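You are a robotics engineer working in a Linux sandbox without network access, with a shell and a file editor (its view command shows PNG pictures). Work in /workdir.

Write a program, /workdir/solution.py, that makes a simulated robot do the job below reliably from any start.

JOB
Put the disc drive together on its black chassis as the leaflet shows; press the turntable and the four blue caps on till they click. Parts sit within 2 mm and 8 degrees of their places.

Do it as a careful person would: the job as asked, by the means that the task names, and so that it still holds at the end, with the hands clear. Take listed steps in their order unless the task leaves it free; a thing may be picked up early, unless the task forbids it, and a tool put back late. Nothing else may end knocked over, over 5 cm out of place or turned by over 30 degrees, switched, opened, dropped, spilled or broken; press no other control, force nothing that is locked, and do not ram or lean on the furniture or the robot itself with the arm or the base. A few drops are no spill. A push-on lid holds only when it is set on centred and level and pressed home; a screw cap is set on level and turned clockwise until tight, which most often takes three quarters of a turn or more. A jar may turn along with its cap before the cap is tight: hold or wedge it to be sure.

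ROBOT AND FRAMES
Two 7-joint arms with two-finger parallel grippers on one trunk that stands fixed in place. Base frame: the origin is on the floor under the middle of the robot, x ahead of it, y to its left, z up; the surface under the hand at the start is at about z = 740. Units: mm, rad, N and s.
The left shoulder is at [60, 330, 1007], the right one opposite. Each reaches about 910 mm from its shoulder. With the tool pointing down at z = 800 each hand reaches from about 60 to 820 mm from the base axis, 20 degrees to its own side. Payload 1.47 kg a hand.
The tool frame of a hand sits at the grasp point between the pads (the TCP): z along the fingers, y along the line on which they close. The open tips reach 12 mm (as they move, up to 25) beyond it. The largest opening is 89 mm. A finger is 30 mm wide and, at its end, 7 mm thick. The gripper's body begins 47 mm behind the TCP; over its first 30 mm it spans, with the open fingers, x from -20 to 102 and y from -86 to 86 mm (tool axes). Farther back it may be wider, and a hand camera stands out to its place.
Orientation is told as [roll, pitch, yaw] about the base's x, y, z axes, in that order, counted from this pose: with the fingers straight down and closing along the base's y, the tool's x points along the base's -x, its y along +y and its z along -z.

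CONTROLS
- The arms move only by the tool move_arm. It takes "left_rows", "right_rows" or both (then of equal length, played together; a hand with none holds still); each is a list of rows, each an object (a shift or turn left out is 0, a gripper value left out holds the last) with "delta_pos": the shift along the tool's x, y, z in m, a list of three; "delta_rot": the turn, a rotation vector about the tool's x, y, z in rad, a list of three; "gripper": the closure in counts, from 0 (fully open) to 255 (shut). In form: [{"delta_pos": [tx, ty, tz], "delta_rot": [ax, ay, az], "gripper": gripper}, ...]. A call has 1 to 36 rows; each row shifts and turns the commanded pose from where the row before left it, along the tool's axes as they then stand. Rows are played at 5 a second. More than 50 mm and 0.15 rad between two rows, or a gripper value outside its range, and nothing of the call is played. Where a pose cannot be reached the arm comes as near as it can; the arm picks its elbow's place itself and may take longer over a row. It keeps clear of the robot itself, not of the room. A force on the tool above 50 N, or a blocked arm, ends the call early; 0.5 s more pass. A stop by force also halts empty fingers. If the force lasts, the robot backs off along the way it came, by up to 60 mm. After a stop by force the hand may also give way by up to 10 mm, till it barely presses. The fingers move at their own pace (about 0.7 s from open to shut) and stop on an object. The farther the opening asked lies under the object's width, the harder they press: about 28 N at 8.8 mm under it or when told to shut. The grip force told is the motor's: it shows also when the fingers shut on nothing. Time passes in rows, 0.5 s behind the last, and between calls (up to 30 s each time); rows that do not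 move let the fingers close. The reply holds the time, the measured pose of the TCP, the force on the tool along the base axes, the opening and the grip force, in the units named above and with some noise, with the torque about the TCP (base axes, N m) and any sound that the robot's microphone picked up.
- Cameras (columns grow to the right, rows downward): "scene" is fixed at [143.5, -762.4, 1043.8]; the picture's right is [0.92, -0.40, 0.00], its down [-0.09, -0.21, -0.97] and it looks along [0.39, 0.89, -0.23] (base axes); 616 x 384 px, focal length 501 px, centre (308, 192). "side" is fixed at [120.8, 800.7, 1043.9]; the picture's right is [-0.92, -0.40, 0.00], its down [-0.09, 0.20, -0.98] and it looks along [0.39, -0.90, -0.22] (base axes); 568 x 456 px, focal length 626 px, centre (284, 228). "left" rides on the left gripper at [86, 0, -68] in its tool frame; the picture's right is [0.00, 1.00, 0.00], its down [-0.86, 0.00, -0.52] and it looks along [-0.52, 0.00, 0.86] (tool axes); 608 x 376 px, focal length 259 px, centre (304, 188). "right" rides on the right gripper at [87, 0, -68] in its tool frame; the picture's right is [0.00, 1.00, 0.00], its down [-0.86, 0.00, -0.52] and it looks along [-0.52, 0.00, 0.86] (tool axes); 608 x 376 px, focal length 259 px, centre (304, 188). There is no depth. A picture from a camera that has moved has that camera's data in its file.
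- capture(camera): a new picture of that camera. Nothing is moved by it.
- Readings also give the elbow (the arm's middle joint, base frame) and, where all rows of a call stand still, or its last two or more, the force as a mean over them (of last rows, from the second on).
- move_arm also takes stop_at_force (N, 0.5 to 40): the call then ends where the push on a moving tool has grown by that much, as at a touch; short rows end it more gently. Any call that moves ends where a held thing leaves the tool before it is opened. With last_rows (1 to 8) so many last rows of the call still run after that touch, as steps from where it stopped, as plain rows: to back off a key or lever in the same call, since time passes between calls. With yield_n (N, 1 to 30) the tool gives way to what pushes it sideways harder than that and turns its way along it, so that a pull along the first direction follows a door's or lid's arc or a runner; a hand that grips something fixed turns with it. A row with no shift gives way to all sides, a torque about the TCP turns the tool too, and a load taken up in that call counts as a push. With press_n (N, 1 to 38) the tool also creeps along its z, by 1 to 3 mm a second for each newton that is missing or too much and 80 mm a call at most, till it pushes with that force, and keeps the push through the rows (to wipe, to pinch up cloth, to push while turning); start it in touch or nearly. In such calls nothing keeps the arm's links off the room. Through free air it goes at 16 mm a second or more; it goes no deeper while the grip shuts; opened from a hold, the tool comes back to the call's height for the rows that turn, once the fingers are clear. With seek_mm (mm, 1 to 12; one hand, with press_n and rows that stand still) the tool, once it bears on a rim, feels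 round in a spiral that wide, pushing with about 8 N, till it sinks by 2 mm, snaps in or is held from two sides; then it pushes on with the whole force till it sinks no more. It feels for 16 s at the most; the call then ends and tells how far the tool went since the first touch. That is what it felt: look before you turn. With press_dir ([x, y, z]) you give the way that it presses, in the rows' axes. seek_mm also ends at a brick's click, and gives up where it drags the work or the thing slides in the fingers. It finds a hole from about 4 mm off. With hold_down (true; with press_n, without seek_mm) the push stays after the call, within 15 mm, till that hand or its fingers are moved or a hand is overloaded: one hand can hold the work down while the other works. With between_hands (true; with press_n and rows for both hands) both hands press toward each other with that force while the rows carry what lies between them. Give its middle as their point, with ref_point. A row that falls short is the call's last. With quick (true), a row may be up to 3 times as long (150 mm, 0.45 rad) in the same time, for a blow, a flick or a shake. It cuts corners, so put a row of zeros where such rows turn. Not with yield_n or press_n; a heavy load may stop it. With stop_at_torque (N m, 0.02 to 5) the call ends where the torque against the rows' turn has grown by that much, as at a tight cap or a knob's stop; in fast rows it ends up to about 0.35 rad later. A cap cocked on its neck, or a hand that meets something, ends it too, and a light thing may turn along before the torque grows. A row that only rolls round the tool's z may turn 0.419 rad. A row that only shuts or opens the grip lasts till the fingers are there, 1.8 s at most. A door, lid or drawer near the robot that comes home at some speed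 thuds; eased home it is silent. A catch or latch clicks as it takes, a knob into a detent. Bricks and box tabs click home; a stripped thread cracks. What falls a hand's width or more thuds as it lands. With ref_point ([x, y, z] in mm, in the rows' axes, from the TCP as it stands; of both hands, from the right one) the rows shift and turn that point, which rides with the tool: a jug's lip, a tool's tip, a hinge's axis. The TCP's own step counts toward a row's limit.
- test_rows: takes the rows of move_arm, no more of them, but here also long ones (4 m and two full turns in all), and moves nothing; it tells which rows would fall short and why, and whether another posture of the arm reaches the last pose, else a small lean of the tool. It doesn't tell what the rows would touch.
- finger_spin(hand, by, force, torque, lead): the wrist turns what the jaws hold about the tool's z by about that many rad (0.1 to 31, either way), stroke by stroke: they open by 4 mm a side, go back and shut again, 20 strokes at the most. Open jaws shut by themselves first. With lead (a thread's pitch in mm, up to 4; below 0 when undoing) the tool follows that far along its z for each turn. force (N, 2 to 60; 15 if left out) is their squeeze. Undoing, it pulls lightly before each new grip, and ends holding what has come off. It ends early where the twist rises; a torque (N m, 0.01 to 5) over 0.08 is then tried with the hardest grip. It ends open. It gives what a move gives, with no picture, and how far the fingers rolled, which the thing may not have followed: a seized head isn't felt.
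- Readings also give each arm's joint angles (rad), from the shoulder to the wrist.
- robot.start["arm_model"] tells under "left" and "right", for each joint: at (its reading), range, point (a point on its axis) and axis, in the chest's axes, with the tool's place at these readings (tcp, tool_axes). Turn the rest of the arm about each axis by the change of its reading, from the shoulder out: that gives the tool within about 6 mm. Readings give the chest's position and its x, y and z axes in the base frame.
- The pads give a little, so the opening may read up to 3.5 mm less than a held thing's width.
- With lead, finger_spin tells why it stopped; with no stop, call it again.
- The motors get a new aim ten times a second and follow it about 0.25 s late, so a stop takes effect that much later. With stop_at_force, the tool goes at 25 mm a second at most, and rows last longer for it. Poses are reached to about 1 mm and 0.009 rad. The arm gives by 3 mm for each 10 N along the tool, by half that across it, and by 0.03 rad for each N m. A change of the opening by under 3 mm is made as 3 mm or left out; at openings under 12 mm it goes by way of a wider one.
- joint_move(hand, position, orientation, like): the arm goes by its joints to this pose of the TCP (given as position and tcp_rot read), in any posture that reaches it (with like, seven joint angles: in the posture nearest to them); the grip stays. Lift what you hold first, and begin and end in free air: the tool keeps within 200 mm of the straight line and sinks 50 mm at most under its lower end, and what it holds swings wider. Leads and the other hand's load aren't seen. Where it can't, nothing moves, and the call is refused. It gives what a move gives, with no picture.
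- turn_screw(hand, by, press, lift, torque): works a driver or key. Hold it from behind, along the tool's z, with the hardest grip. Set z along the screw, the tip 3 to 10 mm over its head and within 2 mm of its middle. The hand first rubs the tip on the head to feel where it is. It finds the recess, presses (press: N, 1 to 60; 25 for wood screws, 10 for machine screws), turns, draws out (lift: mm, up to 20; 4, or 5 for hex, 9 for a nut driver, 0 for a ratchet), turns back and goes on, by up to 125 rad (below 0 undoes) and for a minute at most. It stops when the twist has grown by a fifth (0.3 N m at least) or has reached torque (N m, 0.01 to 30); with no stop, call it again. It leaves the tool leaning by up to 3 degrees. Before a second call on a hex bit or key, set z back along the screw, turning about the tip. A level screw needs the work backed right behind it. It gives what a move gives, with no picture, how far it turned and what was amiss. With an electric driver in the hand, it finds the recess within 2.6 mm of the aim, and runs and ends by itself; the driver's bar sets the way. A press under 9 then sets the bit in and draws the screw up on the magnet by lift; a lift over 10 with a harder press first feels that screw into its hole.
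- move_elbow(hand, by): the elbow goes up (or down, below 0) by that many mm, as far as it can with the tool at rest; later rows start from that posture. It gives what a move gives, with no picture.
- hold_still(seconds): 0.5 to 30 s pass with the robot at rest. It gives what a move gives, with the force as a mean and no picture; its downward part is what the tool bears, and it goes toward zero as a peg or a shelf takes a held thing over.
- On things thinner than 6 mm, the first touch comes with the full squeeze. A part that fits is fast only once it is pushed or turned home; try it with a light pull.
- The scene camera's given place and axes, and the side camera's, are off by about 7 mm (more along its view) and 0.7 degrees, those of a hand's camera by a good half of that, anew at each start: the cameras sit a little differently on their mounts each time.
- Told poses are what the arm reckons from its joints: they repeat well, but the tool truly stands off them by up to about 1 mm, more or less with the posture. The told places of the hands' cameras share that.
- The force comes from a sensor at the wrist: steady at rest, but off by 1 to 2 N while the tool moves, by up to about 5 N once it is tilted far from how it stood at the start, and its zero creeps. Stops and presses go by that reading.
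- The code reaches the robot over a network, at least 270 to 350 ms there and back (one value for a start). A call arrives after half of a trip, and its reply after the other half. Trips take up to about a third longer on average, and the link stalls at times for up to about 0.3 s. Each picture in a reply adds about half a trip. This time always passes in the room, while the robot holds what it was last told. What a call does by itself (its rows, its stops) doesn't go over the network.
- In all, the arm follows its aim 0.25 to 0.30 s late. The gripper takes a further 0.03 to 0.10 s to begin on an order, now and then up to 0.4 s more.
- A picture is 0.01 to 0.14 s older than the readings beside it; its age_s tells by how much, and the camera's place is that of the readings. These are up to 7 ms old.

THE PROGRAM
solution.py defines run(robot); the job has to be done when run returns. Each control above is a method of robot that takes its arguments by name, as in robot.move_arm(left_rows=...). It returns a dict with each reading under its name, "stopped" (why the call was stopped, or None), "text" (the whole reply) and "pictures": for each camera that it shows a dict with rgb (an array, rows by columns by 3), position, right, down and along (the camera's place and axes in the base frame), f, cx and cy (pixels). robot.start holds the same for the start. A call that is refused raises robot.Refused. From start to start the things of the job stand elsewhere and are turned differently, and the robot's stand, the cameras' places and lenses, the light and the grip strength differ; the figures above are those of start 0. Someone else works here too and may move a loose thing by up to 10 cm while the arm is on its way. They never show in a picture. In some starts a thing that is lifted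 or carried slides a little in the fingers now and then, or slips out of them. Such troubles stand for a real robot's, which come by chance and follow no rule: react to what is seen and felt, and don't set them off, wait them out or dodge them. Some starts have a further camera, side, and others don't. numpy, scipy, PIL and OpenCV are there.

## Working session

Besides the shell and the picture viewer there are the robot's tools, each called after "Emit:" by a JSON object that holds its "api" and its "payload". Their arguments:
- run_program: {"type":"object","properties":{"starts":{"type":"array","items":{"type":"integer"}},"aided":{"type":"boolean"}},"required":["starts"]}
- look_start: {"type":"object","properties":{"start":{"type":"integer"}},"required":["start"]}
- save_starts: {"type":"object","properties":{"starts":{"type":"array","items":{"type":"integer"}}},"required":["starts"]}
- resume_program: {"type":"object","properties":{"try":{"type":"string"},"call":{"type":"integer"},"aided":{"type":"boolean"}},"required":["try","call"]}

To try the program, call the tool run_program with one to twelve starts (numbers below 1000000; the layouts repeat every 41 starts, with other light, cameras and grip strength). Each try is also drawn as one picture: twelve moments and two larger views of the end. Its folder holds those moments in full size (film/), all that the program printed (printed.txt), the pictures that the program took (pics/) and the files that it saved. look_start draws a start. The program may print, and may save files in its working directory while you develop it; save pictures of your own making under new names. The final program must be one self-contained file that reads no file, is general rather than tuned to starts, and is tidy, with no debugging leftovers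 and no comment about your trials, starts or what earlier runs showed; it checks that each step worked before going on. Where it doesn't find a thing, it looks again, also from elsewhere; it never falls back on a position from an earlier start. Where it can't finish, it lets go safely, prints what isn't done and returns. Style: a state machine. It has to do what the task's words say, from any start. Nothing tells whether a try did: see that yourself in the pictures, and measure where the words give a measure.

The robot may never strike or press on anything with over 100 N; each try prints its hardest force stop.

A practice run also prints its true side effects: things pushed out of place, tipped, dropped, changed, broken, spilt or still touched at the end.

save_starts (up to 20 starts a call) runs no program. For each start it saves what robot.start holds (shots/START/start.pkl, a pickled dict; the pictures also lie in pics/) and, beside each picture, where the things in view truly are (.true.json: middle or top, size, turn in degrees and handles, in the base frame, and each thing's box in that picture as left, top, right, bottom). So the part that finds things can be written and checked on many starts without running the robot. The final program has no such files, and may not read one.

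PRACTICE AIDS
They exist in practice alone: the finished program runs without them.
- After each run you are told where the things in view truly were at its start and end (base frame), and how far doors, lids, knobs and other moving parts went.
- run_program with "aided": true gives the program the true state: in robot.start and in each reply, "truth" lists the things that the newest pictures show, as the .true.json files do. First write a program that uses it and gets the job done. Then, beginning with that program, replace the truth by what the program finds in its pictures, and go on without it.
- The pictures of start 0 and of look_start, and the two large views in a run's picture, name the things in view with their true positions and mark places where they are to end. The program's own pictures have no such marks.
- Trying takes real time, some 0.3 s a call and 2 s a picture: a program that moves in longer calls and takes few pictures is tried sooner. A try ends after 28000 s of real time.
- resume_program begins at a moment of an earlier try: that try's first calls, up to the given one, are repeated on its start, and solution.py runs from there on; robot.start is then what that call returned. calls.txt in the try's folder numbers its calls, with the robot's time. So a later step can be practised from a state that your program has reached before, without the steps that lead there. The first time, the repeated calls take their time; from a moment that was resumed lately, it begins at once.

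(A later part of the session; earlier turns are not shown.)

View /tmp/a.png

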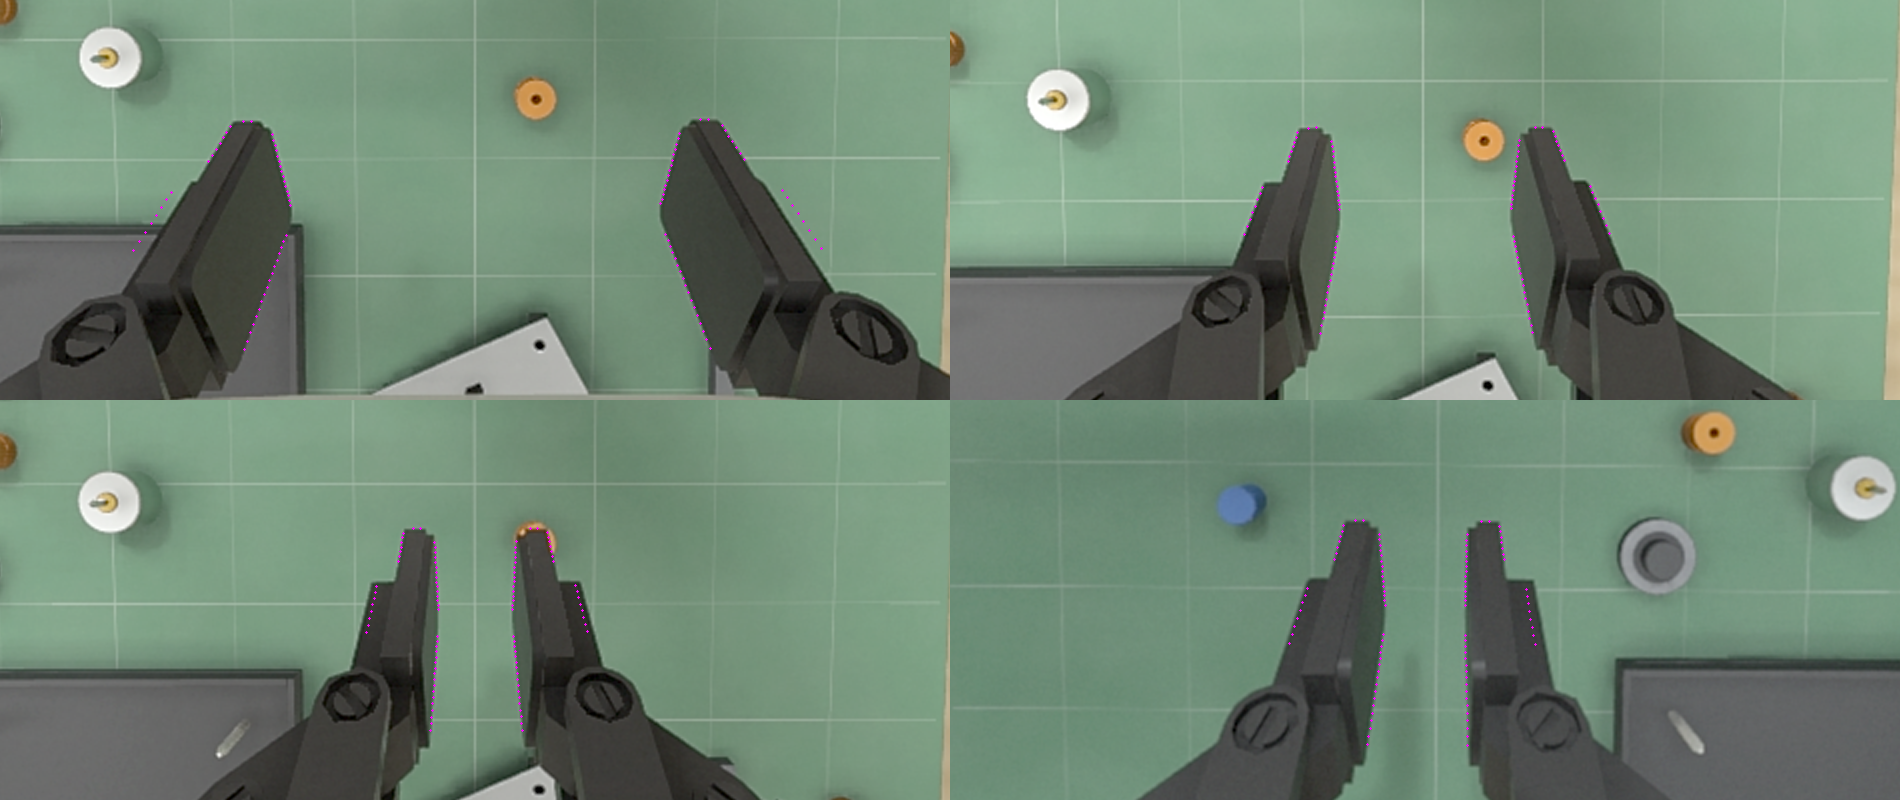

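```bash
cd /workdir && ls -la . src dev runs && cat src/a_head.py src/b_shapes.py
```

```text
.:
total 40
drwxr-xr-x  8 agent agent 4096 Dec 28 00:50 .
drwxr-xr-x 22 root  root  4096 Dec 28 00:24 ..
drwxr-xr-x  2 agent agent 4096 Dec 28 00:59 dev
drwxr-xr-x  2 agent agent 4096 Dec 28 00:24 pics
drwxr-xr-x  8 agent agent 4096 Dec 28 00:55 runs
drwxr-xr-x 43 agent agent 4096 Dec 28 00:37 shots
-rw-r--r--  1 agent agent 2741 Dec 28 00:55 solution.py
drwxr-xr-x  2 agent agent 4096 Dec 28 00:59 src
drwxr-xr-x  3 agent agent 4096 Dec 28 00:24 start0

dev:
total 60
drwxr-xr-x 2 agent agent 4096 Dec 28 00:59 .
drwxr-xr-x 8 agent agent 4096 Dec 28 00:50 ..
-rw-r--r-- 1 agent agent  934 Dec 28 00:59 lib.py
-rw-r--r-- 1 agent agent 1286 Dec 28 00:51 m1.py
-rw-r--r-- 1 agent agent 2172 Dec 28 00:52 m2.py
-rw-r--r-- 1 agent agent 1198 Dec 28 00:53 m3.py
-rw-r--r-- 1 agent agent  737 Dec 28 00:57 m4.py
-rw-r--r-- 1 agent agent  599 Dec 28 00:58 m5.py
-rw-r--r-- 1 agent agent 1338 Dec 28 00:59 m6.py
-rw-r--r-- 1 agent agent 1626 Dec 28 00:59 m7.py
-rw-r--r-- 1 agent agent 5142 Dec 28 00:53 meas.py
-rw-r--r-- 1 agent agent  613 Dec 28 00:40 mont.py
-rw-r--r-- 1 agent agent  534 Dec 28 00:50 ortho.py
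-rw-r--r-- 1 agent agent 1516 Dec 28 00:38 x0.py

runs:
total 32
drwxr-xr-x 8 agent agent 4096 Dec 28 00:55 .
drwxr-xr-x 8 agent agent 4096 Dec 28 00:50 ..
drwxr-xr-x 4 agent agent 4096 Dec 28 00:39 004_start0
drwxr-xr-x 4 agent agent 4096 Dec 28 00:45 005_start0
drwxr-xr-x 4 agent agent 4096 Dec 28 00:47 006_start27
drwxr-xr-x 4 agent agent 4096 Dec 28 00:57 007_start2
drwxr-xr-x 4 agent agent 4096 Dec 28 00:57 007_start4
drwxr-xr-x 4 agent agent 4096 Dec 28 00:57 007_start5

src:
total 32
drwxr-xr-x 2 agent agent 4096 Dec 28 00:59 .
drwxr-xr-x 8 agent agent 4096 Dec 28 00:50 ..
-rw-r--r-- 1 agent agent 2202 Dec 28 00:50 a_head.py
-rw-r--r-- 1 agent agent 4601 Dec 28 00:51 b_shapes.py
-rw-r--r-- 1 agent agent  716 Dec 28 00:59 c_models.py
-rw-r--r-- 1 agent agent 7746 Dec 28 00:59 d_vision.py
"""Assembles the disc drive: a state machine over model-based hand-camera vision and guarded moves.

Lengths are in mm, angles in rad, forces in N. Poses are 4 x 4 matrices in the base frame.
"""
import itertools
from dataclasses import dataclass, field

import cv2
import numpy as np
from scipy import ndimage
from scipy.spatial.transform import Rotation

# ---------------------------------------------------------------- poses

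X, Y, Z = np.eye(3)


def unit(v):
    return v / np.maximum(np.linalg.norm(v, axis=-1, keepdims=True), 1e-9)


def turn(vector):
    return Rotation.from_rotvec(vector).as_matrix()


def turn_vector(matrix):
    return Rotation.from_matrix(matrix).as_rotvec()


def pose(place=(0, 0, 0), axes=np.eye(3)):
    matrix = np.eye(4)
    matrix[:3, :3], matrix[:3, 3] = axes, place
    return matrix


def inverse(frame):
    return pose(-frame[:3, :3].T @ frame[:3, 3], frame[:3, :3].T)


def apply(frame, points):
    return np.asarray(points, float) @ frame[:3, :3].T + frame[:3, 3]


def shifted(frame, by):
    return pose(frame[:3, 3] + by, frame[:3, :3])


def nudged(frame, step):
    """The frame shifted by step[:3] and turned about its origin by step[3:], along the outer axes."""
    return pose(frame[:3, 3] + step[:3], turn(step[3:]) @ frame[:3, :3])


def difference(frame, origin):
    """The step that nudges origin onto frame."""
    return np.r_[frame[:3, 3] - origin[:3, 3], turn_vector(frame[:3, :3] @ origin[:3, :3].T)]


def heading(angle):
    return np.array([np.cos(angle), np.sin(angle), 0.0])


def bearing(vector):
    return np.arctan2(vector[1], vector[0])


def wrap(angle, period=2 * np.pi):
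    return (angle + period / 2) % period - period / 2


def angle_between(a, b):
    return np.arccos(np.clip(unit(a) @ unit(b), -1, 1))


def tipped_to(axis):
    """The least turn that takes the vertical to this axis."""
    normal = np.cross(Z, axis)
    return turn((unit(normal) if np.linalg.norm(normal) > 1e-6 else X) * angle_between(Z, axis))


def tool_axes(yaw, lean=0.0):
    """Fingers down, turned by yaw; a lean above 0 points them away from the camera's side."""
    return turn(Z * yaw) @ turn(-Y * lean) @ np.diag([-1.0, 1.0, -1.0])

# ---------------------------------------------------------------- shapes

SPACING = 1.6
SKIN = 0.12


def along_line(start, end):
    """Evenly spread points on a line, and its direction at each."""
    start, end = np.array(start, float), np.array(end, float)
    count = int(np.clip(np.linalg.norm(end - start) / SPACING, 1, 40))
    share = (np.arange(count)[:, None] + 0.5) / count
    return start + share * (end - start), np.tile(unit(end - start), (count, 1))


def joined(pieces):
    return tuple(np.concatenate(column) for column in zip(*pieces))


def slab(start, ray, low, high):
    """Where rays enter and leave the space between two bounds, as shares of their length."""
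    ray = np.where(np.abs(ray) < 1e-9, 1e-9, ray)
    a, b = (low - start) / ray, (high - start) / ray
    return np.minimum(a, b), np.maximum(a, b)


class Cylinder:
    """An upright cylinder; one of no height is a disc painted on a face."""

    def __init__(self, radius, bottom, top, paint=None, at=(0, 0)):
        self.radius, self.bottom, self.top, self.paint = radius, bottom, top, paint
        self.at = np.array([*at, 0.0])

    def ring(self, radius, height, count=None):
        count = count or int(np.clip(2 * np.pi * radius / SPACING * 1.5, 12, 48))
        angles = np.arange(count) * 2 * np.pi / count
        outward = np.stack([np.cos(angles), np.sin(angles), 0 * angles], 1)
        return self.at + radius * outward + Z * height, np.cross(Z, outward)

    def edges(self, eye):
        pieces = [self.ring(self.radius, self.top)]
        if self.top > self.bottom:
            pieces.append(self.ring(self.radius, self.bottom))
            offset = (eye - self.at)[:2]
            if np.linalg.norm(offset) > 1.3 * self.radius:
                spread = np.arccos(self.radius / np.linalg.norm(offset))
                for side in (-1, 1):
                    foot = self.at + self.radius * heading(bearing(offset) + side * spread)
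                    pieces.append(along_line(foot + Z * self.bottom, foot + Z * self.top))
        return joined(pieces)

    def entry(self, eye, points):
        """The share of the way from the eye to each point at which the solid begins (inf: missed)."""
        start, ray = eye - self.at, points - eye
        first, last = slab(start[2], ray[:, 2], self.bottom + SKIN, self.top - SKIN)
        a = np.maximum((ray[:, :2] ** 2).sum(1), 1e-9)
        b = ray[:, :2] @ start[:2]
        square = b * b - a * (start[:2] @ start[:2] - (self.radius - SKIN) ** 2)
        root = np.sqrt(np.maximum(square, 0))
        first, last = np.maximum(first, (-b - root) / a), np.minimum(last, (-b + root) / a)
        return np.where((square > 0) & (first < last) & (last > 0), first, np.inf)

    def bounds(self):
        span = np.array([self.radius, self.radius, 0])
        return self.at - span + Z * self.bottom, self.at + span + Z * self.top


class Box:
    def __init__(self, length, width, bottom, top, paint=None, at=(0, 0)):
        self.low = np.array([at[0] - length / 2, at[1] - width / 2, bottom], float)
        self.high = np.array([at[0] + length / 2, at[1] + width / 2, top], float)
        self.bottom, self.top, self.paint = bottom, top, paint
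        corners = np.array(list(itertools.product(*zip(self.low, self.high))))
        self.lines = joined([along_line(corners[i], corners[i | bit])
                             for bit in (1, 2, 4) for i in range(8) if not i & bit])

    def edges(self, eye):
        return self.lines

    def entry(self, eye, points):
        first, last = slab(eye, points - eye, self.low + SKIN, self.high - SKIN)
        first, last = first.max(1), last.min(1)
        return np.where((first < last) & (last > 0), first, np.inf)

    def bounds(self):
        return self.low, self.high


class Shape:
    """A thing built of cylinders and boxes, in its own frame."""

    def __init__(self, *pieces):
        self.pieces = pieces
        self.solids = [piece for piece in pieces if piece.top > piece.bottom]
        lows, highs = zip(*(piece.bounds() for piece in pieces))
        self.low, self.high = np.min(lows, 0), np.max(highs, 0)

    def hides(self, eye, points):
        hidden = np.zeros(len(points), bool)
        for solid in self.solids:
            hidden |= solid.entry(eye, points) < 1
        return hidden

    def edges(self, eye):
        """The points of the edges and outlines that the eye sees, and their directions."""
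        points, directions = joined([piece.edges(eye) for piece in self.pieces])
        seen = ~self.hides(eye, points)
        return points[seen], directions[seen]
```

```bash
cd /workdir && cat src/c_models.py src/d_vision.py dev/lib.py dev/x0.py
```

```text
def tip_reach(opening):
    return np.sqrt(55 ** 2 - (opening / 2 - 9.4) ** 2) - 30

def gripper_outline(opening):
    tip, half = tip_reach(opening), opening / 2
    return Shape(*[Box(length, thickness, tip - far, tip - near, at=(0, side * (half + inner + thickness / 2)))
                   for side in (-1, 1)
                   for length, inner, thickness, near, far in ((32, -0.3, 8, -0.7, 60), (32, 3, 10, 13, 60), (40, 3, 40, 34, 80))])
POSTS = [(x, y) for x in (-55, 55) for y in (-41, 41)]
CHASSIS = Shape(Box(156, 126, 0, 4), *[Box(156, 3, 0, 11, at=(0, y)) for y in (-61.5, 61.5)],
                *[Box(3, 126, 0, 11, at=(x, 0)) for x in (-76.5, 76.5)], *[Cylinder(2, 4, 25.3, at=at) for at in POSTS])
# ---------------------------------------------------------------- pictures and edge fitting

CAMERA_AXES = np.array([[0, 1, 0], [-0.856, 0, -0.517], [-0.517, 0, 0.856]]).T
MOUNT = pose((86.5, 0, -68), Rotation.from_matrix(CAMERA_AXES).as_matrix())
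FAINT = 10.0


class View:
    """A hand camera's picture, with the tool's pose and the camera's place on the tool."""

    def __init__(self, picture, place, opening, mount):
        axes = np.array([picture["right"], picture["down"], picture["along"]]).T
        self.tool = pose(place, Rotation.from_matrix(axes).as_matrix() @ MOUNT[:3, :3].T)
        self.mount, self.opening = mount, opening
        self.focal = picture["f"]
        self.middle = np.array([picture["cx"], picture["cy"]]) - 0.5
        self.rgb = cv2.GaussianBlur(np.asarray(picture["rgb"], np.float32), (0, 0), 0.6)
        self.size = np.array(self.rgb.shape[1::-1])
        across, down = (cv2.Sobel(self.rgb, cv2.CV_32F, *d, scale=1 / 8) for d in ((1, 0), (0, 1)))
        self.tensor = np.dstack([(a * b).sum(2) for a, b in ((across, across), (across, down), (down, down))])
        self.gripper = gripper_outline(opening)

    @property
    def camera(self):
        return self.tool @ self.mount

    @property
    def eye(self):
        return self.camera[:3, 3]

    def project(self, points):
        local = apply(inverse(self.camera), points)
        return self.focal * local[..., :2] / np.maximum(local[..., 2:], 1.0) + self.middle

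    def rays(self, pixels):
        flat = (np.asarray(pixels, float) - self.middle) / self.focal
        return np.concatenate([flat, np.ones_like(flat[..., :1])], -1) @ self.camera[:3, :3].T

    def on_level(self, pixels, height):
        rays = self.rays(pixels)
        return self.eye + rays * (height - self.eye[2]) / np.minimum(rays[..., 2:], -1e-3)

    def frames(self, points, border=3):
        pixels = self.project(points)
        return ((pixels > border) & (pixels < self.size - 1 - border)).all(-1)

    def shows(self, points, blockers=()):
        """Which points lie in the picture with neither the fingers nor a blocker in front of them."""
        seen = self.frames(points)
        for shape, frame in ((self.gripper, self.tool), *blockers):
            into = inverse(frame)
            seen &= ~shape.hides(apply(into, self.eye), apply(into, points))
        return seen

    def sample(self, image, pixels, interpolation=cv2.INTER_LINEAR):
        pixels = np.asarray(pixels, np.float32)
        return cv2.remap(image, pixels[..., 0], pixels[..., 1], interpolation, borderMode=cv2.BORDER_REPLICATE)


class Outline:
    """Where a shape's edges fall in a view, and how they move when the shape does."""

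    def __init__(self, view, shape, frame, blockers=(), own=False):
        self.view = view
        points, directions = shape.edges(apply(inverse(frame), view.eye))
        points, directions = apply(frame, points), directions @ frame[:3, :3].T
        tangents = view.project(points + 0.1 * directions) - view.project(points)
        keep = view.frames(points) if own else view.shows(points, blockers)
        keep &= np.linalg.norm(tangents, axis=1) > 0.01
        self.points = points[keep]
        self.pixels = view.project(self.points)
        self.tangents = unit(tangents[keep])
        self.normals = self.tangents[:, ::-1] * [-1, 1]
        self.flow = np.stack([view.project(self.points + 0.01 * axis) - self.pixels for axis in np.eye(3)], 2) * 100
        self.push = np.einsum("ni,nij->nj", self.normals, self.flow)

    def __len__(self):
        return len(self.points)

    def slopes(self, pivot):
        """Pixels across each edge for a shift along, and a turn about, each axis through the pivot."""
        return np.hstack([self.push, np.cross(self.points - pivot, self.push)])

    def support(self, shifts):
        """For each shift of the shape, the summed evidence (0 to 1 a point) of edges that run its way."""
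        if not len(self):
            return np.zeros(len(shifts))
        tensor = self.view.sample(self.view.tensor, self.pixels + np.einsum("nij,kj->kni", self.flow, shifts))
        across, along = (np.sqrt(np.maximum((tensor * np.stack([a * a, 2 * a * b, b * b], 1)).sum(2), 0))
                         for a, b in (self.normals.T, self.tangents.T))
        strength = np.maximum(across - along, 0)
        return (strength / (strength + FAINT)).sum(1)

    def gaps(self, reach):
        """The distance in pixels to the best edge within reach across each point, and its weight."""
        if not len(self):
            return np.zeros(0), np.zeros(0)
        steps = np.arange(-reach - 0.75, reach + 0.76, 0.25)
        line = self.pixels[:, None] + steps[:, None] * self.normals[:, None]
        colours = sum(self.view.sample(self.view.rgb, line + side * self.tangents[:, None], cv2.INTER_CUBIC)
                      for side in (-1, 0, 1)) / 3
        slope, steps = np.linalg.norm(colours[:, 4:] - colours[:, :-4], axis=2), steps[3:-3]
        before, at, after = slope[:, :-2], slope[:, 1:-1], slope[:, 2:]
        strength = (at > before) * (at >= after) * at / (at + 1.5 * FAINT)
        best = np.arange(len(self)), (strength * np.exp(-(steps / reach) ** 2)).argmax(1)
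        bend = np.minimum(before[best] - 2 * at[best] + after[best], -1e-6)
        gaps = steps[best[1]] + 0.25 * np.clip(0.5 * (before[best] - after[best]) / bend, -1, 1)
        return gaps, np.where(strength[best] > 0.15, strength[best], 0)


def robust_step(slopes, gaps, weights, reach, pull, spread):
    """The step that closes the gaps, outliers aside, and lies within about spread of pull."""
    step = np.zeros(len(spread))
    for _ in range(6):
        weighted = slopes.T * weights / (1 + ((gaps - slopes @ step) / (0.35 * reach)) ** 2)
        step = np.linalg.solve(weighted @ slopes + np.diag(spread ** -2.0), weighted @ gaps + pull / spread ** 2)
    return step


def slide(shape, frame, views, span, blockers=(), depth=0.0):
    """The frame shifted, by up to span sideways and depth in height, to where its edges fit best."""
    sideways = np.linspace(-span, span, 2 * int(min(span / 0.5, 14)) + 1)
    heights = np.linspace(-depth, depth, 2 * int(min(depth / 0.8, 4)) + 1)
    shifts = np.array(list(itertools.product(sideways, sideways, heights)))
    support = sum(Outline(view, shape, frame, blockers).support(shifts) for view in views)
    return shifted(frame, shifts[np.argmax(support)])


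def refine(shape, frame, views, spread, blockers=(), prior=None, reaches=(2.5, 1.8, 1.3, 1.0)):
    """The frame that fits the edges best. spread holds the doubt of the prior: sideways, in height, in
    tilt and in yaw. Outlines may look a little swollen or shrunk, which says nothing about distance."""
    prior = frame if prior is None else prior
    sideways, height, tilt, yaw = spread
    spread = np.array([sideways, sideways, height, tilt, tilt, yaw, 0.3 / np.linalg.norm(shape.high - shape.low)])
    for reach in reaches:
        outlines = [Outline(view, shape, frame, blockers) for view in views]
        middle = apply(frame, (shape.low + shape.high) / 2)
        slopes = np.vstack([np.c_[o.slopes(frame[:3, 3]), (o.push * (o.points - middle)).sum(1)] for o in outlines])
        gaps, weights = joined([o.gaps(reach) for o in outlines])
        step = robust_step(slopes, gaps, weights, reach, np.r_[difference(prior, frame), 0], spread)
        frame = nudged(frame, step[:6])
    return frame


def edge_score(shape, frame, views, blockers=()):
    """The mean evidence for the shape's visible edges, 0 to 1."""
    outlines = [Outline(view, shape, frame, blockers) for view in views]
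    return sum(o.support(np.zeros((1, 3)))[0] for o in outlines) / (sum(map(len, outlines)) + 5)

import glob,pickle,sys
for _f in sorted(glob.glob('/workdir/src/*.py')): exec(compile(open(_f).read(),_f,'exec'))
np.set_printoptions(linewidth=200,suppress=True,precision=2)
def draw(view,items,scale=3,box=None):
    im=cv2.resize(view.rgb.clip(0,255).astype('u1'),None,fx=scale,fy=scale,interpolation=cv2.INTER_CUBIC); pts=[]
    for it in items:
        o=Outline(view,*it); pts.append(o.pixels)
        for u in (o.pixels+.5)*scale: cv2.circle(im,tuple(np.int32(u)),1 if scale>3 else 0,(255,0,255),-1)
    if box:
        p=np.vstack(pts); c=(p.min(0)+p.max(0))/2*scale if len(p) else np.array([304,188])*scale; w,h=box
        im=cv2.copyMakeBorder(im,h,h,w,w,0); x,y=np.int32(c)+[w//2,h//2]; im=im[y:y+h,x:x+w]
    return im
def sheet(ims,cols,out='/tmp/a.png'):
    ims=list(ims)
    while len(ims)%cols: ims.append(ims[0]*0)
    cv2.imwrite(out,np.vstack([np.hstack(ims[i:i+cols]) for i in range(0,len(ims),cols)])[...,::-1])
import numpy as np, time, pickle
from scipy.spatial.transform import Rotation as Rot
R0=np.diag([-1.,1.,-1.])
def ori(yaw=0,pitch=0):
    return Rot.from_euler('z',yaw).as_matrix()@Rot.from_euler('y',pitch).as_matrix()@R0
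class B:
    def __init__(s,robot):
        s.r=robot; s.last=robot.start; s.log=[]
    def pose(s,h):
        return np.array(s.last[h+'_position'],float), Rot.from_euler('xyz',s.last[h+'_tcp_rot']).as_matrix()@R0
    def rows(s,h,p,R,g=None,step=45,rs=0.14):
        p0,Ra=s.pose(h); p=np.array(p,float)
        rv=Rot.from_matrix(Ra.T@R).as_rotvec()
        n=int(max(1,np.ceil(np.linalg.norm(p-p0)/step),np.ceil(np.linalg.norm(rv)/rs)))
        out=[]
        for i in range(n):
            Ri=Ra@Rot.from_rotvec(rv*i/n).as_matrix()
            r=dict(delta_pos=list(map(float,Ri.T@(p-p0)/n/1000)),delta_rot=list(map(float,rv/n)))
            if g is not None: r['gripper']=g
            out.append(r)
        return out
    def go(s,h,p,R,g=None,step=45,**k):
        rows=s.rows(h,p,R,g,step)
        for i in range(0,len(rows),36):
            s.last=s.r.move_arm(**{h+'_rows':rows[i:i+36]},**k)
        q,Q=s.pose(h)
        print(h,'t',s.last['clock'],'err',np.round(q-p,1),np.round(Rot.from_matrix(Q@R.T).as_rotvec(),3),s.last['stopped'],'F',s.last[h+'_wrist_force'],'w',s.last[h+'_grip_width'],list(s.last.get('pictures',{})))
    def cap(s,h,tag=''):
        r=s.r.capture(camera=h)
        s.log.append((tag,h,r)); return r
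    def save(s): pickle.dump(s.log,open('log.pkl','wb'))
```

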